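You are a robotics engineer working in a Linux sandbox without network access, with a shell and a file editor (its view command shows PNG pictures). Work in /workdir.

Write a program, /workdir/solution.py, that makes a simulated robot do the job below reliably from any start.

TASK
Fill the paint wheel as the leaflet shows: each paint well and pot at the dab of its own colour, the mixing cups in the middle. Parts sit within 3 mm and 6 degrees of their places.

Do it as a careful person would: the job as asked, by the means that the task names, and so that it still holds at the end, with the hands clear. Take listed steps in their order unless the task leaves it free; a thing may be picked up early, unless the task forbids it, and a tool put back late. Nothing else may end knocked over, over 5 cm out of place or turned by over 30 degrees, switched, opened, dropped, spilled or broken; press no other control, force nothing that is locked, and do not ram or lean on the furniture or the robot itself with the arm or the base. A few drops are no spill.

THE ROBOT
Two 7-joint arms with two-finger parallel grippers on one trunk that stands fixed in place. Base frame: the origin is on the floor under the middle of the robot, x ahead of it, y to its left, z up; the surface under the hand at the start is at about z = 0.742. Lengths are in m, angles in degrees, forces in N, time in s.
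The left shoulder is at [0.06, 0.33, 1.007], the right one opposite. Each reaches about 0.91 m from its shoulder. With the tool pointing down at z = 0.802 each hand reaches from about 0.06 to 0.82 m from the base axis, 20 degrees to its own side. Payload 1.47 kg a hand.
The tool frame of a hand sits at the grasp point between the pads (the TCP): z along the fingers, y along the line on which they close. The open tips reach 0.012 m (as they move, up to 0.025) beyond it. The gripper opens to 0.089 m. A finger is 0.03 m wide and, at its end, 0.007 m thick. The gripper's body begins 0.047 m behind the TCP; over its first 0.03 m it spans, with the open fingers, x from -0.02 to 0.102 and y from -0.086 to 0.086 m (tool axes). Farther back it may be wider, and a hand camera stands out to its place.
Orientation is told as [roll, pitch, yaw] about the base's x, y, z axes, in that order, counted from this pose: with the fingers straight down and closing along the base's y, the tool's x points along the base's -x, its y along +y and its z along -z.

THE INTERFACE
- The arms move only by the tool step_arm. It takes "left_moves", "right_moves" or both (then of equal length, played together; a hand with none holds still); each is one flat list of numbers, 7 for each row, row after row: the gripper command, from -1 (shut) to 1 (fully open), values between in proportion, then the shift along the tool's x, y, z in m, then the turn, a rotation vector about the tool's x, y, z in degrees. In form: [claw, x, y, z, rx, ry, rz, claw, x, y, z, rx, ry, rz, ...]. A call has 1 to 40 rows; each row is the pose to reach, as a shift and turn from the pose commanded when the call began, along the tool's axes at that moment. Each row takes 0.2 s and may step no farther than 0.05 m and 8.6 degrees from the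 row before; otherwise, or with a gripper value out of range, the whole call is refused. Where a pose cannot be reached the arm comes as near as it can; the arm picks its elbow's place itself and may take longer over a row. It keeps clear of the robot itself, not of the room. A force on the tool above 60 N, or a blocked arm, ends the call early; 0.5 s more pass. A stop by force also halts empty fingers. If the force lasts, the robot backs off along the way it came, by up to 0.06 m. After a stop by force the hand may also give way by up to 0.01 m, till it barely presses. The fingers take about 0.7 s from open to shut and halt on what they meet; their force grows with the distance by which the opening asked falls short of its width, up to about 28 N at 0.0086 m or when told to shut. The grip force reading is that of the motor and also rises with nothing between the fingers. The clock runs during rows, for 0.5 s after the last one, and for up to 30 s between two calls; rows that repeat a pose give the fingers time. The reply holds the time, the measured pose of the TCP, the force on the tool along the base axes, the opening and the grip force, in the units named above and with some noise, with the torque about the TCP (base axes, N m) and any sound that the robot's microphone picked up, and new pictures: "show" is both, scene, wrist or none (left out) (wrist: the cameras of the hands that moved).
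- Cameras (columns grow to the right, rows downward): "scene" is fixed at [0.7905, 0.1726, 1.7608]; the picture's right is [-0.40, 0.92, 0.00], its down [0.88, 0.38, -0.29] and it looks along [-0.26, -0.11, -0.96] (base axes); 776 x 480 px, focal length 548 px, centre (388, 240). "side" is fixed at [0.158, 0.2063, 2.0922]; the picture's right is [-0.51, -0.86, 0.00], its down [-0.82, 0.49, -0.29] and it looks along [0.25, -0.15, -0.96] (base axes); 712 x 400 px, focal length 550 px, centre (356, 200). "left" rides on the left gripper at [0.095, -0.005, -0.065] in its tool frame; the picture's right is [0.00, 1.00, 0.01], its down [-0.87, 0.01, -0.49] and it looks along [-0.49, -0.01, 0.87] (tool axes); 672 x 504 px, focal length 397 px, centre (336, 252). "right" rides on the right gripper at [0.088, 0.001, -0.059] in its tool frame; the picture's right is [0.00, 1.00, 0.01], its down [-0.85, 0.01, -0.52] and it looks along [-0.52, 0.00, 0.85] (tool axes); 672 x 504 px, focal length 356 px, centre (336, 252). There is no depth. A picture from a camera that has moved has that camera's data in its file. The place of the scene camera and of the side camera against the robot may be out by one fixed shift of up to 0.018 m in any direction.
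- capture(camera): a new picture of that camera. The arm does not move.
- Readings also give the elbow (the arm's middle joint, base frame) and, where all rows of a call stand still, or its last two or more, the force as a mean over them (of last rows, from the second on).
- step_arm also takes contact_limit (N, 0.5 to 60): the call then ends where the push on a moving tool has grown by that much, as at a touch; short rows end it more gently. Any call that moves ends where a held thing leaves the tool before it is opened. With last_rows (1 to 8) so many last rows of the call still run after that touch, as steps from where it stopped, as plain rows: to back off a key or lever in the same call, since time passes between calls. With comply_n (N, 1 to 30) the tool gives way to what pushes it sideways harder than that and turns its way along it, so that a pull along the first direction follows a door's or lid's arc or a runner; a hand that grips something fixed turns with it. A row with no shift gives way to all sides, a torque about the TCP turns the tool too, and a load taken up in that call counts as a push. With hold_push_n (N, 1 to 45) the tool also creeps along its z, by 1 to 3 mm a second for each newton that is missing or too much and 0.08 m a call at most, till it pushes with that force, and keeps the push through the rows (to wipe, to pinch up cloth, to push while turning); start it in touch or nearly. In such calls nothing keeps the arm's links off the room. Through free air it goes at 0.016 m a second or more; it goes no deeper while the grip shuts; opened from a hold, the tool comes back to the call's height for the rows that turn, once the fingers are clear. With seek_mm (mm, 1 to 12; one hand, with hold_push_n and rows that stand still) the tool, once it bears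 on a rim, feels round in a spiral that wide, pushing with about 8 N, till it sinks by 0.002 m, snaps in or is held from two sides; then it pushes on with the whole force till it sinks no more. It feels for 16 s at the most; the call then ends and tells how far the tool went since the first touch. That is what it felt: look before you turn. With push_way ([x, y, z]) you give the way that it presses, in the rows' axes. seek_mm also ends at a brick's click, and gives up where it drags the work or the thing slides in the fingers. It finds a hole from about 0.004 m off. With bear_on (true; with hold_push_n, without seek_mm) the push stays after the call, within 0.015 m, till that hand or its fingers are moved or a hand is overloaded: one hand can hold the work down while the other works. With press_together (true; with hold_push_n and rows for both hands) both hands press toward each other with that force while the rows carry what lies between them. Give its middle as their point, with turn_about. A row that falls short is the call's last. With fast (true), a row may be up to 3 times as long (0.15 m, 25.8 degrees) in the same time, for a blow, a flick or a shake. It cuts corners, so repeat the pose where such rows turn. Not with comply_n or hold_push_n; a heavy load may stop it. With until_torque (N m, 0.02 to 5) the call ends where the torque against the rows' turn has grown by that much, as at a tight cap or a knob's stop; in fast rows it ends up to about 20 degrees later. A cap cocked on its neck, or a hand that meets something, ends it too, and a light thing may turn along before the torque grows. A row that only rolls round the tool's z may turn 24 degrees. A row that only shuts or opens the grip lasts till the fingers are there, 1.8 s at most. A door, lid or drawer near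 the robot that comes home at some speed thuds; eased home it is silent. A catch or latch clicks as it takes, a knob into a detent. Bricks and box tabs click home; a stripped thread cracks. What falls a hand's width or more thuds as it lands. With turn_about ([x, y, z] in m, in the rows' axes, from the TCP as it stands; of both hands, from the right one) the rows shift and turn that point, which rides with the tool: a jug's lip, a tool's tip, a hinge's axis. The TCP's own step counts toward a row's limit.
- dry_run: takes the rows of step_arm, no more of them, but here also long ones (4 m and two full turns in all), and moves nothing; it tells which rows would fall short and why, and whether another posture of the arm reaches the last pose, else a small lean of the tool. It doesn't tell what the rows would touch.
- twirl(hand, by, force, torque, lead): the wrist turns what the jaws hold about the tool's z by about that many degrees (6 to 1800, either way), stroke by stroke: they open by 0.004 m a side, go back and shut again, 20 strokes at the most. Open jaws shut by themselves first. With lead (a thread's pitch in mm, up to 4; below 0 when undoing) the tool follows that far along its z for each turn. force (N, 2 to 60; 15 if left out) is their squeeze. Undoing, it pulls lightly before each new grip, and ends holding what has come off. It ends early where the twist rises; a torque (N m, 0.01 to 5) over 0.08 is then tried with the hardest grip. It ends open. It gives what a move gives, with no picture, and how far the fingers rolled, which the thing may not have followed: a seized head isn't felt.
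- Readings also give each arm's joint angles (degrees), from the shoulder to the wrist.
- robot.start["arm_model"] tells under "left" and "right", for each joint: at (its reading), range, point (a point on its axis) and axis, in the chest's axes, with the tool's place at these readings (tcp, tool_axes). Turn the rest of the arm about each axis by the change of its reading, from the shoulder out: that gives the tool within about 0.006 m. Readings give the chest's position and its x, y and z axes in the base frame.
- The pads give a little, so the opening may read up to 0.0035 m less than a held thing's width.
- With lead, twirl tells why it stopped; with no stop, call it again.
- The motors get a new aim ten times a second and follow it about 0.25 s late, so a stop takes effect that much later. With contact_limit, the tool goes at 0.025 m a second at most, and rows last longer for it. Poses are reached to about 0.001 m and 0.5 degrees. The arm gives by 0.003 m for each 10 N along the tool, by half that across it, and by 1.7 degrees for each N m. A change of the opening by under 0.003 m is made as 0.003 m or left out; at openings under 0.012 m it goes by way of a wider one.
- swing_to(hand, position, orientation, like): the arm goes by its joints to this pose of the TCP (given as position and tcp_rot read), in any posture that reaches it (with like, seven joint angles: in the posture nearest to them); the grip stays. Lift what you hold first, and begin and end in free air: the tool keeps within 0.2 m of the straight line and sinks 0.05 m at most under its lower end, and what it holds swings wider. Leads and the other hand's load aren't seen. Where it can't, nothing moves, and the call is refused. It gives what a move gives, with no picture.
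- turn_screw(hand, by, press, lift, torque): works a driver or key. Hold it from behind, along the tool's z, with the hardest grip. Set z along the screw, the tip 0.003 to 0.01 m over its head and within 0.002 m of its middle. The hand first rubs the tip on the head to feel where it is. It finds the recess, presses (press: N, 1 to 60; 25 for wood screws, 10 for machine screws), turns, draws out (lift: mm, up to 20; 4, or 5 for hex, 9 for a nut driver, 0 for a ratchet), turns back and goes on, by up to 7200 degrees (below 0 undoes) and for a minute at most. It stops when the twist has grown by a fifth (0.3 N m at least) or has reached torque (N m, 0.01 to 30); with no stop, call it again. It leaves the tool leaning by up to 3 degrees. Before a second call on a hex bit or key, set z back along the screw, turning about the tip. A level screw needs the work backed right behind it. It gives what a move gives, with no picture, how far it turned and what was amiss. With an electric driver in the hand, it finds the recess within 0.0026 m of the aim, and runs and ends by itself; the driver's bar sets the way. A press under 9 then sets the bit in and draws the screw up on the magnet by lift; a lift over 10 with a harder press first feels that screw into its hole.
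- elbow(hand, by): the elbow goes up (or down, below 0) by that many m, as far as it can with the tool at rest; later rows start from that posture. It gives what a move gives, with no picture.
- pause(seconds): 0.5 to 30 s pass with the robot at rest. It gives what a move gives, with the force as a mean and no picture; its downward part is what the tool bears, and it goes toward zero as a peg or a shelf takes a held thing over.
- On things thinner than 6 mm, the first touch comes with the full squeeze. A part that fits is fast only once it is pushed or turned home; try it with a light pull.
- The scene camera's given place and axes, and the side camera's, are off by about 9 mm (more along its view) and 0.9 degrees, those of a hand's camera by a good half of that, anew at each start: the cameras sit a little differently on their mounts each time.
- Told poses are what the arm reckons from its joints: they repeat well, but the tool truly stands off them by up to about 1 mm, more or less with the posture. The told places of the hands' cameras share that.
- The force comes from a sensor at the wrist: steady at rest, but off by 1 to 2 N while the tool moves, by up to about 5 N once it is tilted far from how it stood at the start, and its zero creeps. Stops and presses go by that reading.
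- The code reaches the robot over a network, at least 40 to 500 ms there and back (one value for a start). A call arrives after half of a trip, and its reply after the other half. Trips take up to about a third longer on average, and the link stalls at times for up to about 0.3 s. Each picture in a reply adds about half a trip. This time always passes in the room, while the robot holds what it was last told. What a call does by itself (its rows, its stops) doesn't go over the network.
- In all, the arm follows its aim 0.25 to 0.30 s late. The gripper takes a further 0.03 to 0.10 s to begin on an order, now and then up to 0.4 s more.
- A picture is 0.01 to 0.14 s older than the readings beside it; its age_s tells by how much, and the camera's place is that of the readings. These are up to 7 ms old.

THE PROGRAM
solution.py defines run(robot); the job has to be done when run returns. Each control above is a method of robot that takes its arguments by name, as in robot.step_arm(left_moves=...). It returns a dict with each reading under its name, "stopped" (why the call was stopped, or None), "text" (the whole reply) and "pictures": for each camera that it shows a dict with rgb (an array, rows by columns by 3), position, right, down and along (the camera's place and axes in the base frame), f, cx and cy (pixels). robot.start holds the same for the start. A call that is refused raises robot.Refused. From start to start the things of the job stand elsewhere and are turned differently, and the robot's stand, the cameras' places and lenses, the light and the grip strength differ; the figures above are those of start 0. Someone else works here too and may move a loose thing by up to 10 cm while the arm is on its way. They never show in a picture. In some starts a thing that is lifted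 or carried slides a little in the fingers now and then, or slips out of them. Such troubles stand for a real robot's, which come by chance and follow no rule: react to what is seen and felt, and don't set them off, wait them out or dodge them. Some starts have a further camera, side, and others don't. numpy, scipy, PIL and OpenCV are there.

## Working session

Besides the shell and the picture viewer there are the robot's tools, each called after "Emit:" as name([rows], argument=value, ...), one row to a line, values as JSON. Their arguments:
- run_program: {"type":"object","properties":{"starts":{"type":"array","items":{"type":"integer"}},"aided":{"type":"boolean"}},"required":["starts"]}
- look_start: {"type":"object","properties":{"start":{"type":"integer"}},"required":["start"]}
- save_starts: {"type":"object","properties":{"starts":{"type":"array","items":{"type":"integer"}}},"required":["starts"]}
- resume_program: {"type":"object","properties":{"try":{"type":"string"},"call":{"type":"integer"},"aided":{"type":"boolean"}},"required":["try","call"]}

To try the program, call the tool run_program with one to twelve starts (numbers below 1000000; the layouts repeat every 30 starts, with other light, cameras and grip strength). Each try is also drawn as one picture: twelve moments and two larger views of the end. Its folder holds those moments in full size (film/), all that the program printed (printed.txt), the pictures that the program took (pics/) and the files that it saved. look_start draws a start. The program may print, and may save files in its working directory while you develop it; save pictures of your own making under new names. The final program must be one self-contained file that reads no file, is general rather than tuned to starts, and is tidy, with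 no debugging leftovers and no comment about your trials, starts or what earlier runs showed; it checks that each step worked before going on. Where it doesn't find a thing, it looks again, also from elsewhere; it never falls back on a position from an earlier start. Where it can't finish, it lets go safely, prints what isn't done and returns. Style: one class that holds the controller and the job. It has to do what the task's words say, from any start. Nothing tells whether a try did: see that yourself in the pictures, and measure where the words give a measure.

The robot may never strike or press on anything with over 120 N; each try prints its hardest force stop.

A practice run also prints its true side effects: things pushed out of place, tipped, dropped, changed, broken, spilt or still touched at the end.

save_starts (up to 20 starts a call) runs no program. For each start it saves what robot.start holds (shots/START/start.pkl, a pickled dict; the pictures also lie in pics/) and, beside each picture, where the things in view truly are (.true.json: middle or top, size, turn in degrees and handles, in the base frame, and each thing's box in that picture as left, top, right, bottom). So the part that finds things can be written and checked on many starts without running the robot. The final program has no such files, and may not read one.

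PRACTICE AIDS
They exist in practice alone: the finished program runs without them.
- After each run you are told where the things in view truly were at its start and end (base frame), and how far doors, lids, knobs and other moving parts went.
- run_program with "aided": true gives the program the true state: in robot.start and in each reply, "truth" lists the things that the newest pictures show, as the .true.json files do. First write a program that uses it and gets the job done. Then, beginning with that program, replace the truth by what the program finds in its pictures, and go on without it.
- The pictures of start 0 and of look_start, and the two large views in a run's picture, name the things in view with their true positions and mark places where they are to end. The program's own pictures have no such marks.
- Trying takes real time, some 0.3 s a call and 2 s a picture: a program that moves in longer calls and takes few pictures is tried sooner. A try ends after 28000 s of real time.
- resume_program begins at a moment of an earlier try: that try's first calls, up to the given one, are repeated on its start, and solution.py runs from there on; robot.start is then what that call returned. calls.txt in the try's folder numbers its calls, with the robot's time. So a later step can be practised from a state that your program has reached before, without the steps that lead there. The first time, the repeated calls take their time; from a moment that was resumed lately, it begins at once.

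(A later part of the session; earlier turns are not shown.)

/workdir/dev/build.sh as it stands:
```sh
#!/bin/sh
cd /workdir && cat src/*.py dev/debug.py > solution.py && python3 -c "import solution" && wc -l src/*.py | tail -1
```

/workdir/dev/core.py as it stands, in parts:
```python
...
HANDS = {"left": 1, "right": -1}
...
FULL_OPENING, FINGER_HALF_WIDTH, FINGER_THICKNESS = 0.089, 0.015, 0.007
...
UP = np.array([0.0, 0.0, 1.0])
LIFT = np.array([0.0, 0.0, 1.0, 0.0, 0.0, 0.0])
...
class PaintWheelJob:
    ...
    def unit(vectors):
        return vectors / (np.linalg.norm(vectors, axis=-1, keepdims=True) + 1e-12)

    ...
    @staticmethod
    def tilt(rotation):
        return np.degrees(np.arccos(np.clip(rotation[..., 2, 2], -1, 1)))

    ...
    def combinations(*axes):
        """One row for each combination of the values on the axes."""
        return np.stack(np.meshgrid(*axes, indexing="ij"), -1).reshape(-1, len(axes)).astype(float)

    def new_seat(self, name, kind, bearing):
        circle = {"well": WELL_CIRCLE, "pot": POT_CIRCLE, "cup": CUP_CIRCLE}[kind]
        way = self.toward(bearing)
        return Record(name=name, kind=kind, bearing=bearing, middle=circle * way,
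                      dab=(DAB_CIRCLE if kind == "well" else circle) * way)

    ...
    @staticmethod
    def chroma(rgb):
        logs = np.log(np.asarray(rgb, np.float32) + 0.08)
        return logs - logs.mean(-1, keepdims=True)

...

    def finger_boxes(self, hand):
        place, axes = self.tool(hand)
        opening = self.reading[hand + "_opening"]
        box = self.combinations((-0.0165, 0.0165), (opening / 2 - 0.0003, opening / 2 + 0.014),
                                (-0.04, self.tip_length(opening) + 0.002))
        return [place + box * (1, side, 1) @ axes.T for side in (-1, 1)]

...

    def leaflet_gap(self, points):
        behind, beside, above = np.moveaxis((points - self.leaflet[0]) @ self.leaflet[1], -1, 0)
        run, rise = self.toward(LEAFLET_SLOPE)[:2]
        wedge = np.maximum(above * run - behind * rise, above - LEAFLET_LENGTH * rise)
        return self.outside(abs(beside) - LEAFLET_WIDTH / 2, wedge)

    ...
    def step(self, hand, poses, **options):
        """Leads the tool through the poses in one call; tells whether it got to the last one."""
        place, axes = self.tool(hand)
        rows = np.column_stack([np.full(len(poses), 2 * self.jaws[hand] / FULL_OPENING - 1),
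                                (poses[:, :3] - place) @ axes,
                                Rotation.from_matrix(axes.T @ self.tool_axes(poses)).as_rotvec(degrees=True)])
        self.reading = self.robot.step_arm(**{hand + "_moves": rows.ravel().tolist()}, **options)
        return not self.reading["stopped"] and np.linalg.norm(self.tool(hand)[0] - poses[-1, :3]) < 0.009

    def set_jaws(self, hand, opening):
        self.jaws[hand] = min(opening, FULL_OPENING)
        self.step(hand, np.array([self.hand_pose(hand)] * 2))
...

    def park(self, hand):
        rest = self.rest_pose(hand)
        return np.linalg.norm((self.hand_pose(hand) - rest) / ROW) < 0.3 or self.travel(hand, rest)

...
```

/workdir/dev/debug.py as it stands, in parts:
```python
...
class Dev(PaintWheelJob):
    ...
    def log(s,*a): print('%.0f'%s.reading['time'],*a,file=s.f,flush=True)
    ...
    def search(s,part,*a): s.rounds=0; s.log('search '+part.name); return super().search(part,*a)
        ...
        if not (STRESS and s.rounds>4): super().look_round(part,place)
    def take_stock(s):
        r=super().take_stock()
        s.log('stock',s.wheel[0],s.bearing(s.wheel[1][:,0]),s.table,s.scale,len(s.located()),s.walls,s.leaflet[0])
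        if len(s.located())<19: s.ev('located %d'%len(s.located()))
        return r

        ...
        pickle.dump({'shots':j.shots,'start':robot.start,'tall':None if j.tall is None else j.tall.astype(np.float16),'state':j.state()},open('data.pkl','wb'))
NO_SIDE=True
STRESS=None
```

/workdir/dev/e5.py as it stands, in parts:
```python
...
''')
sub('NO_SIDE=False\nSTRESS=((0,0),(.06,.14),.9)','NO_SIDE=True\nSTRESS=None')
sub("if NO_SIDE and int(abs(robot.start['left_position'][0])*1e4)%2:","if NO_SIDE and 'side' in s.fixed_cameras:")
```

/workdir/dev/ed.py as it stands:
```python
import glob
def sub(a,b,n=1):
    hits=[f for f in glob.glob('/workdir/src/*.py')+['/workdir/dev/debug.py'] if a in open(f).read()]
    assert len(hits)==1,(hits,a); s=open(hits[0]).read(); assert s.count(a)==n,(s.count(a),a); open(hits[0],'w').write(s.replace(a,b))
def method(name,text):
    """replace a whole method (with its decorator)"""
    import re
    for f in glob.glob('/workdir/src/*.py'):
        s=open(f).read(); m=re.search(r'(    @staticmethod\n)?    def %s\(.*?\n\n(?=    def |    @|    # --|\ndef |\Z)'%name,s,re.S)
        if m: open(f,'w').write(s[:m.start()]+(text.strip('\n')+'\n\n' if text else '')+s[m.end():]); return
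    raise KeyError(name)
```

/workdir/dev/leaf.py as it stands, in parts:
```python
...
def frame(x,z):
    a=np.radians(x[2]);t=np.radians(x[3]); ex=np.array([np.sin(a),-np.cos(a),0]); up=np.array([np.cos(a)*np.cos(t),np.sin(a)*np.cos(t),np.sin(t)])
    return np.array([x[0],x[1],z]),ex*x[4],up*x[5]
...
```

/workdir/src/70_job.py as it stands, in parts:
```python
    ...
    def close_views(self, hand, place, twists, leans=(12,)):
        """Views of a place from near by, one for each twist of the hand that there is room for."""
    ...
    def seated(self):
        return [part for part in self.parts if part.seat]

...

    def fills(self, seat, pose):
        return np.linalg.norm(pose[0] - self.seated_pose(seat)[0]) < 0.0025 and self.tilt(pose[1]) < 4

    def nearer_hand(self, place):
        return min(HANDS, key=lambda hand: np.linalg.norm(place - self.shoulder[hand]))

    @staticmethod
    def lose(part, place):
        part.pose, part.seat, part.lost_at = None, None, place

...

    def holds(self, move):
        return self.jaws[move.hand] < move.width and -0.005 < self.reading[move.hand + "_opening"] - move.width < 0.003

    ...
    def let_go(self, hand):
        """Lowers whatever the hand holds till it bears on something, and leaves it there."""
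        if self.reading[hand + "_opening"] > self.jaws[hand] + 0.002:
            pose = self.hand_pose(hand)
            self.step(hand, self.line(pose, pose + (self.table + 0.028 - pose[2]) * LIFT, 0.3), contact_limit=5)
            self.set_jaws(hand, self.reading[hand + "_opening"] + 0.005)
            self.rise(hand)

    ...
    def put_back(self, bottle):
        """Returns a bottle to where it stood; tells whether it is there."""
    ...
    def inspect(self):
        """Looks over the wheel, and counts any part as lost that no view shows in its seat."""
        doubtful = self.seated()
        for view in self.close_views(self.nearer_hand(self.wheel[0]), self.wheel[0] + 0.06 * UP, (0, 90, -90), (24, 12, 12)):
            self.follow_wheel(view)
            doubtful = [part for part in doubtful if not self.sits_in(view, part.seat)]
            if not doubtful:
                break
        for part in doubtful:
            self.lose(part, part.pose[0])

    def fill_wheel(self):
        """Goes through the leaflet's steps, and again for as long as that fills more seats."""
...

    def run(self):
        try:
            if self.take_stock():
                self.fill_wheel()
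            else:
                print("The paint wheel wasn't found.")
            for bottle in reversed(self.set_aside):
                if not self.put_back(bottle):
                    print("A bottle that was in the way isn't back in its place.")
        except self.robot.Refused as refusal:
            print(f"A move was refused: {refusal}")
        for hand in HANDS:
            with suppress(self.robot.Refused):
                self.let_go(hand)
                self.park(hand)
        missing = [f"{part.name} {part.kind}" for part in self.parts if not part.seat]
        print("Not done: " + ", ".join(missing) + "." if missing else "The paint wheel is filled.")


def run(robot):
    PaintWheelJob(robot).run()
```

Emit:
run_program(starts=[1,3,5,12,26,8], aided=true)

```text
start 1: the program ran to its end; ended at 649 s after 407 calls; force stops 0; side effects: none; picture: runs/021_start1/film.png
truly, at the start (base frame, m): paint wheel base middle [0.624, 0.028, 0.752], turned -86.0 degrees; lemon yellow paint well middle [0.658, -0.197, 0.751], turned -77.0 degrees; ochre paint well middle [0.4, 0.183, 0.751], turned 57.0 degrees; orange paint well middle [0.73, 0.392, 0.751], turned -19.0 degrees; scarlet paint well middle [0.586, -0.161, 0.751], turned -87.0 degrees; rose paint well middle [0.677, 0.28, 0.751], turned -138.0 degrees; violet paint well middle [0.491, -0.368, 0.751], turned -176.0 degrees; ultramarine paint well middle [0.516, 0.281, 0.751], turned -171.0 degrees; turquoise paint well middle [0.606, -0.257, 0.751], turned -16.0 degrees; sap green paint well middle [0.706, -0.172, 0.751], turned 89.0 degrees; umber paint well middle [0.764, -0.156, 0.751], turned 159.0 degrees; pale grey paint well middle [0.789, -0.313,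 0.751], turned -153.0 degrees; lamp black paint well middle [0.61, 0.297, 0.751], turned 175.0 degrees; sky blue gouache pot middle [0.594, 0.196, 0.753], turned 128.0 degrees; mint green gouache pot middle [0.855, -0.216, 0.753], turned 129.0 degrees; crimson gouache pot middle [0.691, -0.321, 0.753], turned 14.0 degrees
truly, at the end (base frame, m): paint wheel base middle [0.624, 0.028, 0.752], turned -86.0 degrees; lemon yellow paint well middle [0.712, 0.034, 0.763], turned -175.0 degrees; ochre paint well middle [0.703, -0.011, 0.763], turned -26.0 degrees; orange paint well middle [0.673, -0.045, 0.763], turned 125.0 degrees; scarlet paint well middle [0.63, -0.061, 0.763], turned -86.0 degrees; rose paint well middle [0.586, -0.052, 0.763], turned -115.0 degrees; violet paint well middle [0.551, -0.022, 0.763], turned -145.0 degrees; ultramarine paint well middle [0.536, 0.021, 0.763], turned -175.0 degrees; turquoise paint well middle [0.543, 0.066, 0.763], turned -26.0 degrees; sap green paint well middle [0.574, 0.1, 0.763], turned 124.0 degrees; umber paint well middle [0.617, 0.117, 0.763], turned 94.0 degrees; pale grey paint well middle [0.663, 0.107, 0.763], turned -116.0 degrees; lamp black paint well middle [0.697, 0.078, 0.763], turned 35.0 degrees; sky blue gouache pot middle [0.735, -0.067, 0.764], turned 87.0 degrees; mint green gouache pot middle [0.719, 0.139, 0.764], turned 148.0 degrees; crimson gouache pot middle [0.513, 0.123, 0.764], turned 62.0 degrees
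The paint wheel is filled.
noside; slid3; notake ultramarine; found z18 t0; seek-3 cpu 33

start 3: the program ran to its end; ended at 741 s after 402 calls; force stops 0; side effects: none; picture: runs/021_start3/film.png
truly, at the start (base frame, m): paint wheel base middle [0.594, -0.018, 0.755], turned -95.0 degrees; lemon yellow paint well middle [0.416, 0.045, 0.755], turned 30.0 degrees; ochre paint well middle [0.594, 0.341, 0.755], turned -130.0 degrees; orange paint well middle [0.75, -0.262, 0.755], turned -13.0 degrees; scarlet paint well middle [0.807, 0.206, 0.755], turned 6.0 degrees; rose paint well middle [0.56, 0.271, 0.755], turned -98.0 degrees; violet paint well middle [0.729, -0.188, 0.755], turned 118.0 degrees; ultramarine paint well middle [0.393, 0.212, 0.755], turned -178.0 degrees; turquoise paint well middle [0.473, 0.217, 0.755], turned -13.0 degrees; sap green paint well middle [0.649, 0.156, 0.755], turned 177.0 degrees; umber paint well middle [0.73, -0.435, 0.755], turned -6.0 degrees; pale grey paint well middle [0.654, -0.213, 0.755], turned -113.0 degrees; lamp black paint well middle [0.779, -0.113, 0.755], turned -65.0 degrees; sky blue gouache pot middle [0.411, -0.299, 0.756], turned -74.0 degrees; mint green gouache pot middle [0.427, -0.158, 0.756], turned 80.0 degrees; crimson gouache pot middle [0.589, -0.254, 0.756], turned 99.0 degrees
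truly, at the end (base frame, m): paint wheel base middle [0.592, -0.019, 0.755], turned -96.0 degrees; lemon yellow paint well middle [0.678, -0.028, 0.766], turned -6.0 degrees; ochre paint well middle [0.662, -0.069, 0.766], turned -36.0 degrees; orange paint well middle [0.627, -0.097, 0.766], turned -66.0 degrees; scarlet paint well middle [0.584, -0.104, 0.766], turned -96.0 degrees; rose paint well middle [0.542, -0.088, 0.766], turned -126.0 degrees; violet paint well middle [0.514, -0.054, 0.766], turned -156.0 degrees; ultramarine paint well middle [0.507, -0.01, 0.766], turned 174.0 degrees; turquoise paint well middle [0.523, 0.031, 0.766], turned -35.0 degrees; sap green paint well middle [0.557, 0.059, 0.766], turned -66.0 degrees; umber paint well middle [0.601, 0.067, 0.766], turned 84.0 degrees; pale grey paint well middle [0.642, 0.05, 0.766], turned -126.0 degrees; lamp black paint well middle [0.671, 0.016, 0.766], turned 24.0 degrees; sky blue gouache pot middle [0.682, -0.128, 0.768], turned -48.0 degrees; mint green gouache pot middle [0.701, 0.071, 0.768], turned 149.0 degrees; crimson gouache pot middle [0.503, 0.091, 0.768], turned 123.0 degrees
The paint wheel is filled.
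noside; seek-4; seek-4; seek-4 cpu 27

start 5: the program ran to its end; ended at 685 s after 412 calls; force stops 0; side effects: none; picture: runs/021_start5/film.png
truly, at the start (base frame, m): paint wheel base middle [0.671, -0.034, 0.75], turned -113.0 degrees; lemon yellow paint well middle [0.634, -0.385, 0.749], turned -51.0 degrees; ochre paint well middle [0.499, 0.122, 0.749], turned -96.0 degrees; orange paint well middle [0.624, -0.306, 0.749], turned 85.0 degrees; scarlet paint well middle [0.686, -0.299, 0.749], turned 136.0 degrees; rose paint well middle [0.905, -0.275, 0.749], turned 112.0 degrees; violet paint well middle [0.896, 0.336, 0.749], turned 87.0 degrees; ultramarine paint well middle [0.833, 0.165, 0.749], turned 114.0 degrees; turquoise paint well middle [0.59, 0.324, 0.749], turned 139.0 degrees; sap green paint well middle [0.832, 0.271, 0.749], turned 77.0 degrees; umber paint well middle [0.78, 0.292, 0.749], turned 28.0 degrees; pale grey paint well middle [0.66, 0.176, 0.749], turned -14.0 degrees; lamp black paint well middle [0.634, -0.236, 0.749], turned -9.0 degrees; sky blue gouache pot middle [0.729, -0.25, 0.751], turned -176.0 degrees; mint green gouache pot middle [0.723, 0.366, 0.751], turned -57.0 degrees; crimson gouache pot middle [0.573, -0.202, 0.751], turned 154.0 degrees
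truly, at the end (base frame, m): paint wheel base middle [0.658, -0.034, 0.75], turned -112.0 degrees; lemon yellow paint well middle [0.742, -0.068, 0.761], turned 158.0 degrees; ochre paint well middle [0.714, -0.106, 0.761], turned -52.0 degrees; orange paint well middle [0.67, -0.123, 0.761], turned 98.0 degrees; scarlet paint well middle [0.624, -0.118, 0.761], turned 68.0 degrees; rose paint well middle [0.586, -0.089, 0.761], turned 37.0 degrees; violet paint well middle [0.568, -0.046, 0.761], turned 8.0 degrees; ultramarine paint well middle [0.574, 0.0, 0.761], turned -22.0 degrees; turquoise paint well middle [0.603, 0.037, 0.761], turned 128.0 degrees; sap green paint well middle [0.645, 0.056, 0.761], turned 98.0 degrees; umber paint well middle [0.691, 0.05, 0.761], turned 68.0 degrees; pale grey paint well middle [0.729, 0.022, 0.761], turned 38.0 degrees; lamp black paint well middle [0.747, -0.021, 0.761], turned 8.0 degrees; sky blue gouache pot middle [0.716, -0.172, 0.763], turned -167.0 degrees; mint green gouache pot middle [0.795, 0.024, 0.763], turned -120.0 degrees; crimson gouache pot middle [0.6, 0.103, 0.763], turned 176.0 degrees
The paint wheel is filled.
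noside; seek-0; wheelmoved; seek0; wheelmoved; notake lamp black; found z19 t0; slid3; seek-3 cpu 33

start 12: the program ran to its end; ended at 830 s after 463 calls; force stops 0; side effects: none; picture: runs/021_start12/film.png
truly, at the start (base frame, m): paint wheel base middle [0.673, -0.082, 0.752], turned -96.0 degrees; lemon yellow paint well middle [0.704, 0.164, 0.752], turned 1.0 degrees; ochre paint well middle [0.393, -0.093, 0.752], turned 138.0 degrees; orange paint well middle [0.536, -0.288, 0.752], turned 81.0 degrees; scarlet paint well middle [0.672, -0.407, 0.752], turned -133.0 degrees; rose paint well middle [0.677, -0.293, 0.752], turned 68.0 degrees; violet paint well middle [0.865, 0.204, 0.752], turned 169.0 degrees; ultramarine paint well middle [0.61, -0.321, 0.752], turned 106.0 degrees; turquoise paint well middle [0.639, -0.46, 0.752], turned 105.0 degrees; sap green paint well middle [0.604, -0.253, 0.752], turned 87.0 degrees; umber paint well middle [0.588, 0.109, 0.752], turned -128.0 degrees; pale grey paint well middle [0.709, 0.261, 0.752], turned 126.0 degrees; lamp black paint well middle [0.456, 0.088, 0.752], turned 97.0 degrees; sky blue gouache pot middle [0.799, 0.297, 0.753], turned 20.0 degrees; mint green gouache pot middle [0.797, -0.272, 0.753], turned -122.0 degrees; crimson gouache pot middle [0.8, 0.13, 0.753], turned -96.0 degrees
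truly, at the end (base frame, m): paint wheel base middle [0.671, -0.084, 0.752], turned -97.0 degrees; lemon yellow paint well middle [0.754, -0.094, 0.763], turned -7.0 degrees; ochre paint well middle [0.738, -0.134, 0.763], turned -37.0 degrees; orange paint well middle [0.705, -0.161, 0.763], turned 113.0 degrees; scarlet paint well middle [0.662, -0.167, 0.763], turned -97.0 degrees; rose paint well middle [0.621, -0.151, 0.763], turned 54.0 degrees; violet paint well middle [0.594, -0.117, 0.763], turned 24.0 degrees; ultramarine paint well middle [0.588, -0.075, 0.763], turned 174.0 degrees; turquoise paint well middle [0.604, -0.035, 0.763], turned 143.0 degrees; sap green paint well middle [0.638, -0.008, 0.763], turned 114.0 degrees; umber paint well middle [0.681, -0.001, 0.763], turned -97.0 degrees; pale grey paint well middle [0.721, -0.017, 0.763], turned 53.0 degrees; lamp black paint well middle [0.747, -0.051, 0.763], turned 23.0 degrees; sky blue gouache pot middle [0.757, -0.193, 0.764], turned -84.0 degrees; mint green gouache pot middle [0.779, 0.002, 0.764], turned -98.0 degrees; crimson gouache pot middle [0.585, 0.024, 0.764], turned -118.0 degrees
The paint wheel is filled.
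noside; notake orange; found z18 t0; seek-3; stage lemo t0; stage viol t0; seek-3; stage sky  t0 cpu 39

start 26: the program ran to its end; ended at 851 s after 496 calls; force stops 0; side effects: none; picture: runs/021_start26/film.png
truly, at the start (base frame, m): paint wheel base middle [0.678, -0.036, 0.742], turned -93.0 degrees; lemon yellow paint well middle [0.708, 0.183, 0.741], turned 4.0 degrees; ochre paint well middle [0.576, -0.293, 0.741], turned 160.0 degrees; orange paint well middle [0.66, 0.276, 0.741], turned 99.0 degrees; scarlet paint well middle [0.563, 0.227, 0.741], turned -133.0 degrees; rose paint well middle [0.523, 0.131, 0.741], turned 120.0 degrees; violet paint well middle [0.452, -0.406, 0.741], turned -37.0 degrees; ultramarine paint well middle [0.524, -0.451, 0.741], turned 93.0 degrees; turquoise paint well middle [0.454, -0.292, 0.741], turned -80.0 degrees; sap green paint well middle [0.774, 0.322, 0.741], turned -156.0 degrees; umber paint well middle [0.666, -0.268, 0.741], turned 47.0 degrees; pale grey paint well middle [0.638, 0.198, 0.741], turned 91.0 degrees; lamp black paint well middle [0.8, 0.162, 0.741], turned -134.0 degrees; sky blue gouache pot middle [0.634, -0.228, 0.743], turned -79.0 degrees; mint green gouache pot middle [0.735, -0.21, 0.743], turned -114.0 degrees; crimson gouache pot middle [0.783, -0.378, 0.743], turned -82.0 degrees
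truly, at the end (base frame, m): paint wheel base middle [0.678, -0.031, 0.742], turned -95.0 degrees; lemon yellow paint well middle [0.764, -0.038, 0.753], turned -5.0 degrees; ochre paint well middle [0.749, -0.08, 0.753], turned 145.0 degrees; orange paint well middle [0.715, -0.108, 0.753], turned -65.0 degrees; scarlet paint well middle [0.672, -0.116, 0.753], turned 85.0 degrees; rose paint well middle [0.63, -0.101, 0.753], turned 55.0 degrees; violet paint well middle [0.601, -0.067, 0.753], turned -155.0 degrees; ultramarine paint well middle [0.593, -0.024, 0.753], turned 175.0 degrees; turquoise paint well middle [0.607, 0.018, 0.753], turned 146.0 degrees; sap green paint well middle [0.641, 0.046, 0.753], turned -65.0 degrees; umber paint well middle [0.685, 0.055, 0.753], turned 86.0 degrees; pale grey paint well middle [0.727, 0.04, 0.753], turned 55.0 degrees; lamp black paint well middle [0.756, 0.006, 0.753], turned -154.0 degrees; sky blue gouache pot middle [0.771, -0.139, 0.754], turned -38.0 degrees; mint green gouache pot middle [0.786, 0.061, 0.754], turned -117.0 degrees; crimson gouache pot middle [0.587, 0.077, 0.754], turned -42.0 degrees
The paint wheel is filled.
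noside; seek-0; NOTSEATED; wheelmoved; found z30 t1; notake turquoise; found z18 t0; slid4; seek-1; wheelmoved; seek-4; wheelmoved; nowheel; nowheel; SLIP; NOTSEATED; notfound; notfound; found z22 t0 cpu 46

start 8: the program ran to its end; ended at 747 s after 453 calls; force stops 0; side effects: none; picture: runs/021_start8/film.png
truly, at the start (base frame, m): paint wheel base middle [0.718, -0.041, 0.742], turned -100.0 degrees; lemon yellow paint well middle [0.789, -0.273, 0.742], turned -97.0 degrees; ochre paint well middle [0.923, 0.261, 0.742], turned -14.0 degrees; orange paint well middle [0.682, -0.251, 0.742], turned 45.0 degrees; scarlet paint well middle [0.52, -0.507, 0.742], turned 4.0 degrees; rose paint well middle [0.467, 0.216, 0.742], turned -139.0 degrees; violet paint well middle [0.508, -0.37, 0.742], turned -27.0 degrees; ultramarine paint well middle [0.734, -0.349, 0.742], turned 71.0 degrees; turquoise paint well middle [0.662, 0.236, 0.742], turned 126.0 degrees; sap green paint well middle [0.833, 0.136, 0.742], turned 161.0 degrees; umber paint well middle [0.555, 0.093, 0.742], turned -81.0 degrees; pale grey paint well middle [0.524, -0.211, 0.742], turned 100.0 degrees; lamp black paint well middle [0.561, 0.34, 0.742], turned -157.0 degrees; sky blue gouache pot middle [0.543, -0.262, 0.743], turned -144.0 degrees; mint green gouache pot middle [0.733, -0.218, 0.743], turned 129.0 degrees; crimson gouache pot middle [0.396, -0.184, 0.743], turned -49.0 degrees
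truly, at the end (base frame, m): paint wheel base middle [0.718, -0.044, 0.742], turned -99.0 degrees; lemon yellow paint well middle [0.803, -0.058, 0.753], turned -9.0 degrees; ochre paint well middle [0.785, -0.099, 0.753], turned -39.0 degrees; orange paint well middle [0.749, -0.125, 0.753], turned 111.0 degrees; scarlet paint well middle [0.704, -0.129, 0.753], turned -99.0 degrees; rose paint well middle [0.664, -0.111, 0.753], turned 51.0 degrees; violet paint well middle [0.638, -0.074, 0.753], turned 21.0 degrees; ultramarine paint well middle [0.633, -0.03, 0.753], turned 171.0 degrees; turquoise paint well middle [0.651, 0.011, 0.753], turned 141.0 degrees; sap green paint well middle [0.688, 0.037, 0.753], turned 111.0 degrees; umber paint well middle [0.732, 0.041, 0.753], turned -99.0 degrees; pale grey paint well middle [0.773, 0.023, 0.753], turned 51.0 degrees; lamp black paint well middle [0.8, -0.014, 0.753], turned -160.0 degrees; sky blue gouache pot middle [0.802, -0.16, 0.755], turned 177.0 degrees; mint green gouache pot middle [0.834, 0.04, 0.755], turned 89.0 degrees; crimson gouache pot middle [0.634, 0.071, 0.755], turned -44.0 degrees
The paint wheel is filled.
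noside; noplan ochre; cap [0.812 0.278 0.145]; shifted [0.   0.14]; seek-3; nowheel; cap [0.812 0.418 0.145]; shifted [ 0.   -0.14] cpu 36
```

```bash
cd /workdir/runs; for s in 1 5 12 26; do grep -B6 "notake" 021_start$s/log.txt | cut -c1-200; echo; done; grep -B12 -A8 -m1 "seek-0" 021_start26/log.txt | cut -c1-330; echo; grep -B9 -A8 -m1 "seek-0" 021_start5/log.txt | cut -c1-330
```

```text
268   sits turquoise True q1.00 [-0.4 -0.1 -0. ] 0.5
268 plan ultramarine left cost 0.8 seat [  0.514   0.282   0.775  -0.004  -0.001 -81.514] [  0.535   0.022   0.787   0.      0.    -85.597] w 0.0394 room 0.0255 0.0068 0.1s
278   look 37 left
281   step left ['contact_limit'] err [ 0.2 -0.4 -0.1] F [-0.3, -0.1, 0.1] 0.0552 
282   jaws 0.0314 0.0312 0.0 [-0.2, -0.2, -0.1]
284   jaws 0.0434 0.0432 0.0 [-0.3, -0.2, -0.1]
286 !! notake ultramarine

379   sits rose True q0.88 [-0.4  0.2  1.3] 1.0
379 plan lamp black right cost 2.0 seat [ 0.638 -0.238  0.774 13.833 -2.201 -9.042] [ 0.753 -0.024  0.786 13.869  1.912  7.85 ] w 0.0303 room 0.0283 0.0031 0.1s
383   look 49 right
386   step right ['contact_limit'] err [ 0.2  0.5 -0.3] F [-0.2, 0.1, -0.2] 0.0452 
388   jaws 0.0223 0.0223 0.1 [0.0, 0.1, -0.2]
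389   jaws 0.0343 0.0344 0.1 [-0.1, 0.1, -0.3]
391 !! notake lamp black

172   sits scarlet True q0.97 [ 0.2 -0.   0.2] 0.6
172 plan orange right cost 0.7 seat [ 0.536 -0.289  0.775 -0.007  0.002 -9.289] [ 0.708 -0.159  0.785  0.     0.    24.284] w 0.0372 room 0.0283 0.0056 0.1s
175   look 21 right
179   step right ['contact_limit'] err [-0.6 -0.  -1. ] F [-0.3, -0.2, 0.3] 0.0532 
180   jaws 0.0292 0.0293 0.1 [-0.2, -0.2, 0.2]
181   jaws 0.0412 0.0411 0.0 [-0.2, -0.2, 0.1]
183 !! notake orange

299   sits lemon yellow True q0.97 [0.2 0.2 0.8] 0.8
299 plan turquoise right cost 0.7 seat [ 0.454 -0.291  0.767 -0.001  0.    10.217] [ 0.606  0.007  0.778  0.     0.    57.085] w 0.0382 room 0.0284 0.0066 0.1s
306   look 36 right
310   step right ['contact_limit'] err [-0.5  0.5  0.6] F [0.1, 0.2, 0.0] 0.054 
311   jaws 0.0302 0.03 0.1 [0.0, 0.1, 0.0]
312   jaws 0.0422 0.042 0.1 [0.1, 0.2, -0.2]
314 !! notake turquoise

202   sits orange True q0.93 [0.2 0.2 0.7] 0.9
202 plan ochre right cost 1.1 seat [ 0.576 -0.294  0.77   4.896 13.115 69.533] [ 0.75  -0.082  0.781  7.548 11.791 57.377] w 0.0382 room 0.0284 0.0065 0.1s
213   look 25 right
217   step right ['contact_limit'] err [-0.6  0.3 -0.3] F [-0.3, 1.0, 0.1] 0.054 
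219   jaws 0.0302 0.0379 28.0 [-0.1, 0.3, 0.0]
219   look 26 right
219   held q0.38 best 0.50 [0.4 0.  0.1] [0. 0. 0.]
224   look 27 right
224   held q0.48 best 0.51 [-0.3  0.1  1.5] [0. 0. 0.]
224   wheel q0.95 n136 [-0.  -0.9 -0.1] [ 0.05 -0.04  0.02]
228   step right ['contact_limit'] err [ 0.1 -0.1  4.2] F [0.2, 0.3, 5.5] 0.0379 
245   step right ['hold_push_n'] err [ 0.8 -4.6 -0.4] F [1.9, 1.7, 2.1] 0.0379 
245 !! seek-0
245    
246   jaws 0.0472 0.0473 0.2 [0.1, 0.3, 0.1]
248   look 28 right
248   wheel q0.13 n22 [ 2.6 13.6  0.4] [ 0.01 -0.   -6.06]
248   sits ochre False q0.33 [ 1.3  0.  -0.2] 0.7
248 !! NOTSEATED
248 search ochre
251   look 29 right

213   step right ['contact_limit'] err [ 0.2  0.1 -0.6] F [-0.1, -0.2, 0.1] 0.0563 
214   jaws 0.0324 0.04 19.5 [-0.2, -0.3, 0.3]
214   look 30 right
214   held q0.59 best 0.64 [ 0.   0.1 -0. ] [0. 0. 0.]
224   look 31 right
224   held q0.67 best 0.71 [0.  0.  0.1] [0. 0. 0.]
224   wheel q0.86 n132 [0.2 0.8 0.1] [-0.01  0.02  0.08]
228   step right ['contact_limit'] err [-0.1 -0.1  3.7] F [-2.7, -0.4, 4.4] 0.04 
241   step right ['hold_push_n'] err [-7.8  0.4 -0.3] F [-2.0, -3.6, 5.1] 0.04 
241 !! seek-0
241    
244   jaws 0.0494 0.0491 0.0 [-0.2, 0.3, 0.3]
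245   look 32 right
245   wheel q0.91 n174 [-8.6 -2.2 -0. ] [-0.03  0.03  1.25]
245 !! wheelmoved
245   sits lemon yellow True q0.88 [-0.4 -0.6  0.6] 0.5
245 plan turquoise left cost 0.7 seat [  0.592   0.324   0.771   0.001   0.    -41.206] [  0.607   0.034   0.783   0.      0.    -51.714] w 0.0303 room 0.0297 0.0065 0.1s
255   look 33 left
```

```bash
cd /workdir/runs; python3 - <<'EOF'
import glob,re,numpy as np
R=[];N=[]
for f in sorted(glob.glob('01[1-9]_*/log.txt')+glob.glob('02*/log.txt')):
    L=open(f).read().split('\n')
    for i,l in enumerate(L):
        if "['hold_push_n']" in l:
            g=lambda s:np.array(re.search(r'err \[([^\]]*)\]',s).group(1).split(),float)
            F=lambda s:eval(re.search(r'F (\[[^\]]*\])',s).group(1))
            a,b=g(L[i-1]),g(l); R.append((round(a[2]-1.5,1),F(L[i-1])[2],b[2],round(np.hypot(*b[:2]),1),int(l.split()[0])-int(L[i-1].split()[0])))
R.sort(); print(len(R)); print(' | '.join('%.1f F%.0f dz%.1f xy%.1f %ds'%r for r in R))
EOF
```

```text
76
2.2 F1 dz0.0 xy7.2 9s | 2.2 F4 dz-0.3 xy7.8 13s | 2.5 F4 dz-3.4 xy2.3 6s | 2.5 F6 dz-3.4 xy2.9 7s | 2.6 F0 dz-3.7 xy4.1 7s | 2.6 F0 dz-2.7 xy2.3 18s | 2.7 F-1 dz-1.5 xy4.6 10s | 2.7 F4 dz0.6 xy1.5 8s | 2.7 F4 dz-3.9 xy1.8 6s | 2.7 F6 dz-0.4 xy4.7 17s | 2.8 F-1 dz-2.8 xy0.9 6s | 2.8 F-0 dz-3.5 xy1.8 9s | 2.8 F-0 dz-2.8 xy2.1 13s | 2.9 F0 dz-2.8 xy3.2 18s | 3.0 F-0 dz-2.8 xy3.1 6s | 3.0 F0 dz-3.5 xy0.1 7s | 3.1 F-0 dz-2.9 xy5.9 18s | 3.1 F0 dz-4.1 xy2.2 18s | 3.2 F0 dz-3.7 xy1.5 6s | 3.3 F-1 dz-3.1 xy1.5 5s | 3.3 F-0 dz-3.5 xy2.8 18s | 3.3 F-0 dz-5.5 xy0.6 10s | 3.3 F-0 dz-4.1 xy0.7 15s | 3.3 F-0 dz-2.8 xy3.5 13s | 3.3 F6 dz-3.5 xy1.5 8s | 3.4 F-1 dz-2.9 xy5.8 18s | 3.4 F-0 dz-3.4 xy5.1 8s | 3.4 F-0 dz-3.7 xy4.5 18s | 3.4 F0 dz-3.2 xy2.2 4s | 3.5 F-1 dz-3.2 xy3.4 6s | 3.5 F-0 dz-3.3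 xy1.3 7s | 3.5 F0 dz-3.9 xy4.7 18s | 3.5 F1 dz-0.7 xy4.2 17s | 3.6 F-0 dz-3.6 xy6.7 10s | 3.6 F-0 dz-3.2 xy5.0 18s | 3.6 F0 dz-3.7 xy9.5 18s | 3.6 F0 dz-3.3 xy3.4 5s | 3.6 F0 dz-3.8 xy1.5 7s | 3.7 F-0 dz-4.2 xy2.0 8s | 3.7 F-0 dz-3.1 xy2.7 9s | 3.7 F0 dz-3.4 xy1.9 6s | 3.7 F0 dz-3.9 xy2.4 7s | 3.7 F0 dz-3.4 xy2.0 5s | 3.8 F-1 dz-3.5 xy2.4 17s | 3.8 F-0 dz-3.8 xy2.2 8s | 3.8 F-0 dz-3.7 xy2.7 8s | 3.8 F0 dz-3.7 xy1.9 8s | 3.8 F0 dz-3.8 xy3.0 9s | 3.8 F6 dz-0.7 xy1.2 6s | 3.9 F-0 dz-3.3 xy3.1 10s | 3.9 F0 dz-3.8 xy1.5 9s | 4.0 F-1 dz-4.0 xy9.4 16s | 4.0 F0 dz-4.4 xy1.9 6s | 4.0 F0 dz-3.7 xy0.4 18s | 4.1 F0 dz-3.5 xy1.9 8s | 4.1 F0 dz-3.3 xy5.9 18s | 4.1 F0 dz-3.3 xy1.9 7s | 4.1 F6 dz-0.3 xy2.6 17s | 4.1 F7 dz-0.3 xy2.1 7s | 4.2 F0 dz-3.8 xy6.5 18s | 4.3 F-1 dz-5.2 xy1.3 18s | 4.3 F-1 dz-4.1 xy6.9 18s | 4.3 F-0 dz-4.2 xy2.8 8s | 4.4 F1 dz-1.4 xy1.5 16s | 4.5 F-0 dz-3.5 xy3.2 5s | 4.5 F0 dz-4.0 xy0.4 7s | 4.7 F1 dz1.0 xy0.9 17s | 4.9 F0 dz0.8 xy2.1 5s | 5.0 F0 dz-4.6 xy1.6 18s | 5.3 F1 dz-0.5 xy1.7 9s | 5.4 F2 dz-0.3 xy1.1 6s | 5.7 F1 dz-1.8 xy1.6 17s | 5.8 F0 dz-3.7 xy3.3 6s | 6.0 F1 dz-1.7 xy1.1 16s | 6.1 F-0 dz-0.9 xy1.6 17s | 7.9 F-0 dz-1.7 xy2.5 18s
```

View /workdir/runs/021_start5/film.png

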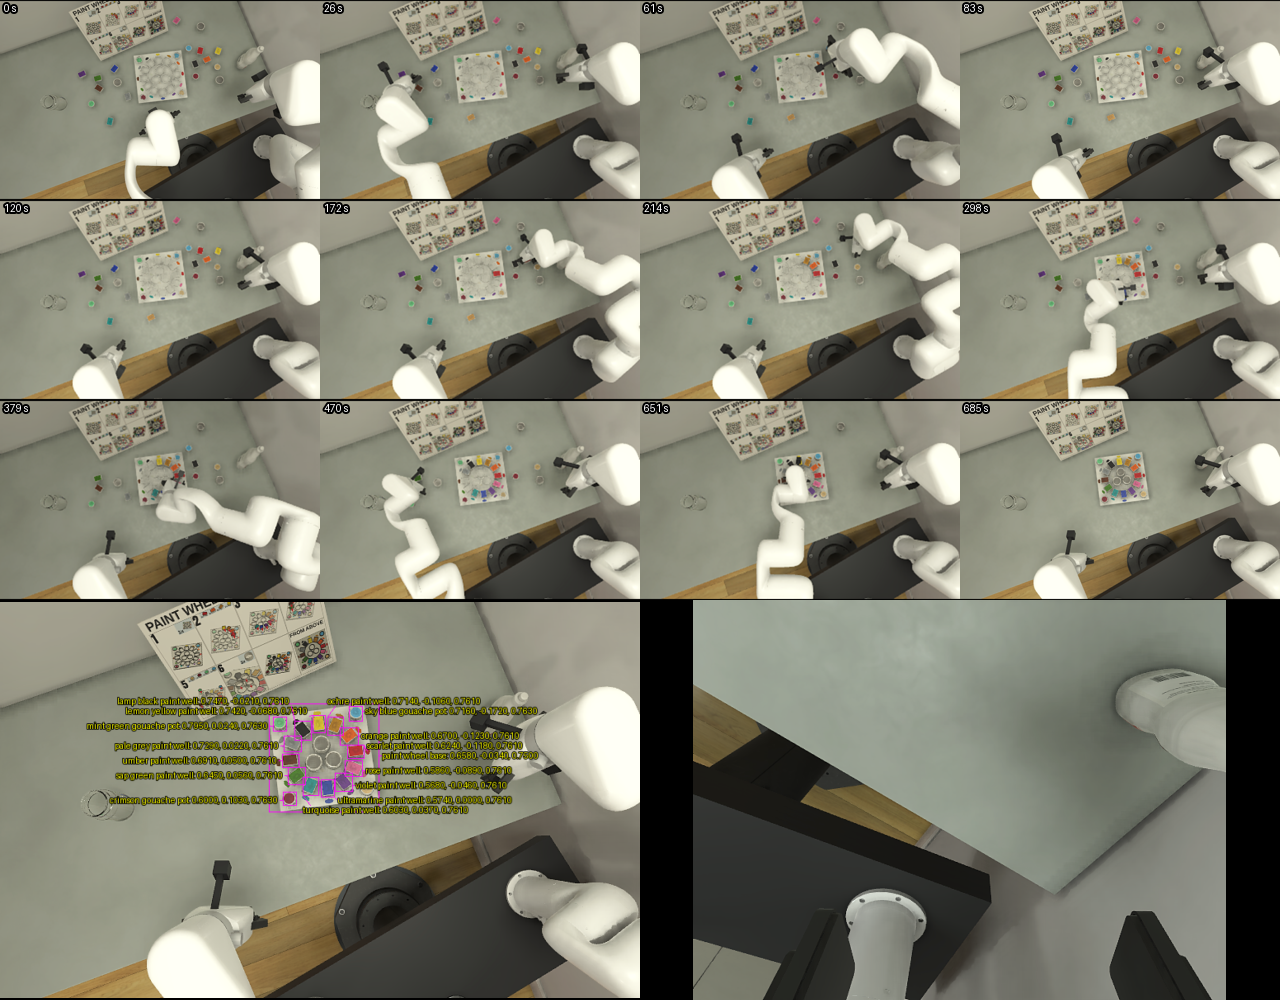

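```bash
cd /workdir/runs; ls 021_start5 021_start5/film; grep -n -A45 -m1 "nowheel" 021_start26/log.txt | grep -v "look\|wheel q" | cut -c1-220;  grep -n -B10 -m1 "nowheel" 021_start26/log.txt | cut -c1-220
```

```text
021_start5:
calls.txt
data.pkl
film
film.png
log.txt
pics
printed.txt
solution.py

021_start5/film:
00_0s.png
01_26s.png
02_61s.png
03_83s.png
04_120s.png
05_172s.png
06_214s.png
07_298s.png
08_379s.png
09_470s.png
10_651s.png
11_685s.png
263:658 !! nowheel
265-660   held q0.61 best 0.63 [-0.3  0.   0.5] [0. 0. 0.]
267-660 !! nowheel
268-666   step right ['contact_limit'] err [ 0.4 -0.2  1.2] F [0.1, 0.3, 1.8] 0.0324 
269-668   jaws 0.0415 0.0408 0.1 [0.0, 0.4, 0.3]
272-669   sits mint green True q0.95 [0.1 0.  0.5] 0.2
273-669 plan sky blue right cost 1.0 seat [  0.634  -0.228   0.771  13.53   -3.62  -15.057] [ 0.77  -0.139  0.782 12.622  6.056 25.632] w 0.0325 room 0.0293 0.0077 0.1s
275-678   step right ['contact_limit'] err [-0.3  0.4 -0.3] F [0.4, 0.2, 0.4] 0.048 
276-680   jaws 0.0245 0.0319 27.0 [0.2, 0.4, 0.4]
278-680   held q0.56 best 0.57 [-0.3 -0.1 -0.1] [0. 0. 0.]
280-685   held q0.56 best 0.56 [-0.1 -0.   0.3] [0. 0. 0.]
282-689   step right ['contact_limit'] err [ 0.4 -0.7  2. ] F [-0.7, 0.3, 2.8] 0.0319 
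283-690   jaws 0.0415 0.0408 0.0 [0.1, 0.2, 0.0]
286-692   sits sky blue True q0.97 [ 0.1 -0.   0.1] 0.6
287-692 plan mixing right cost 0.8 seat [ 0.698 -0.367  0.769  6.997  0.003  0.017] [ 0.708 -0.033  0.78   6.327  2.995 25.328] w 0.0420 room 0.0312 0.0058 0.1s
288-692 plan mixing right cost 0.8 seat [ 0.39   0.154  0.769  1.812  6.761 74.996] [ 0.708 -0.033  0.78   6.327  2.995 25.328] w 0.0420 room 0.0312 0.0058 0.1s
289-692 plan mixing right cost 0.8 seat [  0.454  -0.201   0.769   4.964  -4.936 -44.869] [ 0.708 -0.033  0.78   6.327  2.995 25.328] w 0.0420 room 0.0311 0.0058 0.1s
291-699   step right ['contact_limit'] err [-0.3  0.5  0.1] F [0.5, 0.5, 0.3] 0.058 
292-701   jaws 0.0340 0.0408 21.3 [0.2, 0.5, 0.3]
294-701   held q0.50 best 0.71 [-0.5 -0.1 -0.1] [0. 0. 0.]
296-706   held q0.62 best 0.62 [-0.   0.   0.2] [0. 0. 0.]
298-710   step right ['contact_limit'] err [-0.  -0.   3.2] F [-3.0, -1.4, 4.2] 0.0408 
299-711   jaws 0.0508 0.0512 0.1 [0.4, 0.5, 0.3]
302-713   sits mixing True q1.00 [ 0.2  0.3 -0.1] 0.1
303-713 plan mixing left cost 0.7 seat [  0.39    0.154   0.768  -0.     -0.001 -30.004] [  0.666  -0.004   0.779   0.      0.    -34.544] w 0.0420 room 0.0312 0.0052 0.1s
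304-713 plan mixing right cost 0.7 seat [ 0.454 -0.201  0.768  0.003  0.003 15.131] [  0.666  -0.004   0.779   0.      0.    -34.544] w 0.0420 room 0.0311 0.0052 0.1s
306-722   step left ['contact_limit'] err [ 0.2 -0.2  0.2] F [-1.4, -0.1, 0.4] 0.058 
307-724   jaws 0.0340 0.0408 21.8 [-1.7, -0.2, 0.6]
253-642   sits crimson True q0.90 [ 0.3  0.1 -0.3] 1.1
254-642 plan mint green right cost 2.8 seat [ 0.731 -0.214  0.772 24.755 24.76  44.994] [ 0.782  0.057  0.783 26.544 22.812 40.675] w 0.0325 room 0.0204 0.0074 0.1s
255-646   look 80 right
256-650   step right ['contact_limit'] err [-0.7  0.5 -0.2] F [-0.1, 0.2, 0.0] 0.048 
257-652   jaws 0.0245 0.0324 27.5 [-0.1, 0.5, 0.5]
258-652   look 81 right
259-652   held q0.73 best 0.79 [ 0.2 -0.1  0.1] [0. 0. 0.]
260-658   look 82 right
261-658   held q0.64 best 0.73 [-0. -0.  0.] [0. 0. 0.]
262-658   wheel q0.08 n17 [115.3  96.8   0.6] [ 0.    0.   44.97]
263:658 !! nowheel
```

```bash
cd /workdir; cat src/*.py > /tmp/final.py; awk 'length>120{print FILENAME":"FNR": "$0}' src/*.py; python3 -m pyflakes /tmp/final.py 2>&1 | head; python3 - <<'EOF'
import re,ast
s=open('/tmp/final.py').read(); t=ast.parse(s)
for n in set(re.findall(r'\b[A-Z][A-Z_]{2,}\b',s)):
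    if len(re.findall(r'\b%s\b'%n,s))<2: print('const once',n)
c=[n for n in t.body if isinstance(n,ast.ClassDef)][0]
print('unused',[f.name for f in c.body if isinstance(f,ast.FunctionDef) and len(re.findall(r'\b%s\b'%f.name,s))<2])
print('nodoc',[(f.name,f.end_lineno-f.lineno) for f in c.body if isinstance(f,ast.FunctionDef) and not ast.get_docstring(f)])
print('long',[(f.name,f.end_lineno-f.lineno) for f in c.body if isinstance(f,ast.FunctionDef) and f.end_lineno-f.lineno>28], len(c.body))
EOF
```

```text
src/00_head.py:24: EDGES = {"well": (0.0001, 0.0014, 0.0002, 0), "pot": (0.0005, 0.0022, 0.0004, 0), "cup": (0.0013, 0.0016, 0.0006, 0.001)}
src/30_room.py:56:         spots = self.wheel[0] - away[:, None, None] * normals + np.linspace(-0.4, 0.4, 60)[:, None] * np.cross(UP, normals)
src/40_arm.py:16:         poses = np.concatenate([place, self.unit(axes[..., :2, 2]) * self.tilt(-axes)[..., None], 0 * place[..., :1]], -1)
src/40_arm.py:41:         side, x, outer, back = self.combinations((-1, 1), np.array([-1, -0.6, -0.3, 0, 0.3, 0.6, 1]) * FINGER_HALF_WIDTH,
src/70_job.py:200:         starts = np.vstack([np.outer((0, 0.7, 1.4, 2.1, 2.8), -downward * UP), np.outer((-2, -1, 1, 2), level * across)])
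src/70_job.py:386:         for view in self.close_views(self.nearer_hand(self.wheel[0]), self.wheel[0] + 0.06 * UP, (0, 90, -90), (24, 12, 12)):
python3.13: No module named pyflakes
const once INTER_LINEAR
const once CC_STAT_AREA
const once TCP
const once MORPH_GRADIENT
const once MORPH_BLACKHAT
unused ['__init__']
nodoc [('__init__', 19), ('turn', 1), ('unit', 1), ('bearing', 1), ('wrap', 1), ('tilt', 1), ('new_seat', 4), ('seated_pose', 2), ('look', 1), ('project', 2), ('sees', 1), ('chroma', 2), ('over_plate', 2), ('located', 1), ('leaning', 1), ('tool_axes', 1), ('finger_boxes', 5), ('present_balls', 2), ('leaflet_gap', 4), ('other', 1), ('set_jaws', 2), ('rest_pose', 2), ('park', 2), ('sites', 1), ('seated', 1), ('fills', 1), ('nearer_hand', 1), ('lose', 1), ('holds', 1), ('rise', 2), ('run', 16)]
long [('calibrate', 29), ('grip_site', 37), ('take_stock', 32)] 138
```

```bash
cd /workdir/dev; cat > e6.py <<'EOF'
from ed import *
import re
sub('''EDGES = {"well": (0.0001, 0.0014, 0.0002, 0), "pot": (0.0005, 0.0022, 0.0004, 0), "cup": (0.0013, 0.0016, 0.0006, 0.001)}''',
'''EDGES = {"well": (0.0001, 0.0014, 0.0002, 0), "pot": (0.0005, 0.0022, 0.0004, 0),
         "cup": (0.0013, 0.0016, 0.0006, 0.001)}''')
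sub('''        spots = self.wheel[0] - away[:, None, None] * normals + np.linspace(-0.4, 0.4, 60)[:, None] * np.cross(UP, normals)
''','''        along = np.linspace(-0.4, 0.4, 60)[:, None] * np.cross(UP, normals)
        spots = self.wheel[0] - away[:, None, None] * normals + along
''')
sub('''        poses = np.concatenate([place, self.unit(axes[..., :2, 2]) * self.tilt(-axes)[..., None], 0 * place[..., :1]], -1)
''','''        lean = self.unit(axes[..., :2, 2]) * self.tilt(-axes)[..., None]
        poses = np.concatenate([place, lean, 0 * place[..., :1]], -1)
''')
sub('''        side, x, outer, back = self.combinations((-1, 1), np.array([-1, -0.6, -0.3, 0, 0.3, 0.6, 1]) * FINGER_HALF_WIDTH,
                                                 (0.2, 1), (0, 0.004, 0.009, 0.015, 0.022)).T
''','''        across = np.array([-1, -0.6, -0.3, 0, 0.3, 0.6, 1]) * FINGER_HALF_WIDTH
        side, x, outer, back = self.combinations((-1, 1), across, (0.2, 1), (0, 0.004, 0.009, 0.015, 0.022)).T
''')
sub('''        starts = np.vstack([np.outer((0, 0.7, 1.4, 2.1, 2.8), -downward * UP), np.outer((-2, -1, 1, 2), level * across)])
''','''        starts = np.vstack([np.outer((0, 0.7, 1.4, 2.1, 2.8), -downward * UP),
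                            np.outer((-2, -1, 1, 2), level * across)])
''')
sub('''        doubtful = self.seated()
        for view in self.close_views(self.nearer_hand(self.wheel[0]), self.wheel[0] + 0.06 * UP, (0, 90, -90), (24, 12, 12)):
''','''        doubtful, above = self.seated(), self.wheel[0] + 0.06 * UP
        for view in self.close_views(self.nearer_hand(above), above, (0, 90, -90), (24, 12, 12)):
''')
sub('''        self.reading = self.robot.step_arm(**{hand + "_moves": rows.ravel().tolist()}, **options)
''','''        try:
            self.reading = self.robot.step_arm(**{hand + "_moves": rows.ravel().tolist()}, **options)
        except self.robot.Refused:
            return False
''')
sub('''(self.table + 0.028 - pose[2]) * LIFT, 0.3)''','''(self.table + 0.028 - pose[2]) * LIFT, 0.5)''')
def doc(sig,text): sub('    def %s:\n'%sig,'    def %s:\n        """%s"""\n'%(sig,text))
doc('tilt(rotation)','The angle between the z axis and the vertical.')
doc('new_seat(self, name, kind, bearing)',"A seat with the places of its middle and its dab in the wheel's nominal frame.")
doc('chroma(rgb)','Colours without their brightness.')
doc('finger_boxes(self, hand)',"The corners of a box round each finger as it stands.")
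doc('leaflet_gap(self, points)',"How far points lie from the leaflet and the space behind it.")
doc('park(self, hand)',"Takes a hand up and out of the way; tells whether it is there.")
doc('fills(self, seat, pose)',"Whether a part at this pose lies flat in the seat.")
doc('lose(part, place)',"Forgets a part's pose and notes where to start looking for it.")
doc('holds(self, move)',"Whether the jaws are shut on something as wide as the move's part.")
s=open('/workdir/src/70_job.py').read()
i=s.index('    def run(self):'); k=s.index('\ndef run(robot)')
s=s[:i]+'''    def run(self):
        """Does the job; however it ends, the hands let go and move clear, and what is left is printed."""
        try:
            if self.take_stock() or self.take_stock():
                self.fill_wheel()
            else:
                print("The paint wheel wasn't found.")
            for bottle in reversed(self.set_aside):
                if not self.put_back(bottle):
                    print("A bottle that was in the way isn't back in its place.")
        except Exception as trouble:
            print(f"The job had to be broken off: {trouble!r}")
        for hand in HANDS:
            self.let_go(hand)
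            self.park(hand)
        missing = [f"{part.name} {part.kind}" for part in self.parts if not part.seat]
        print("Not done: " + ", ".join(missing) + "." if missing else "The paint wheel is filled.")

'''+s[k:]
open('/workdir/src/70_job.py','w').write(s)
sub('NO_SIDE=True','NO_SIDE=False')
sub('''    def take_stock(s):
''','''    def fill_wheel(s):
        try: super().fill_wheel()
        except Exception: traceback.print_exc(); print(traceback.format_exc()[-600:]); raise
    def take_stock(s):
''')
EOF
python3 e6.py; ./build.sh
```

```text
 1657 total
```

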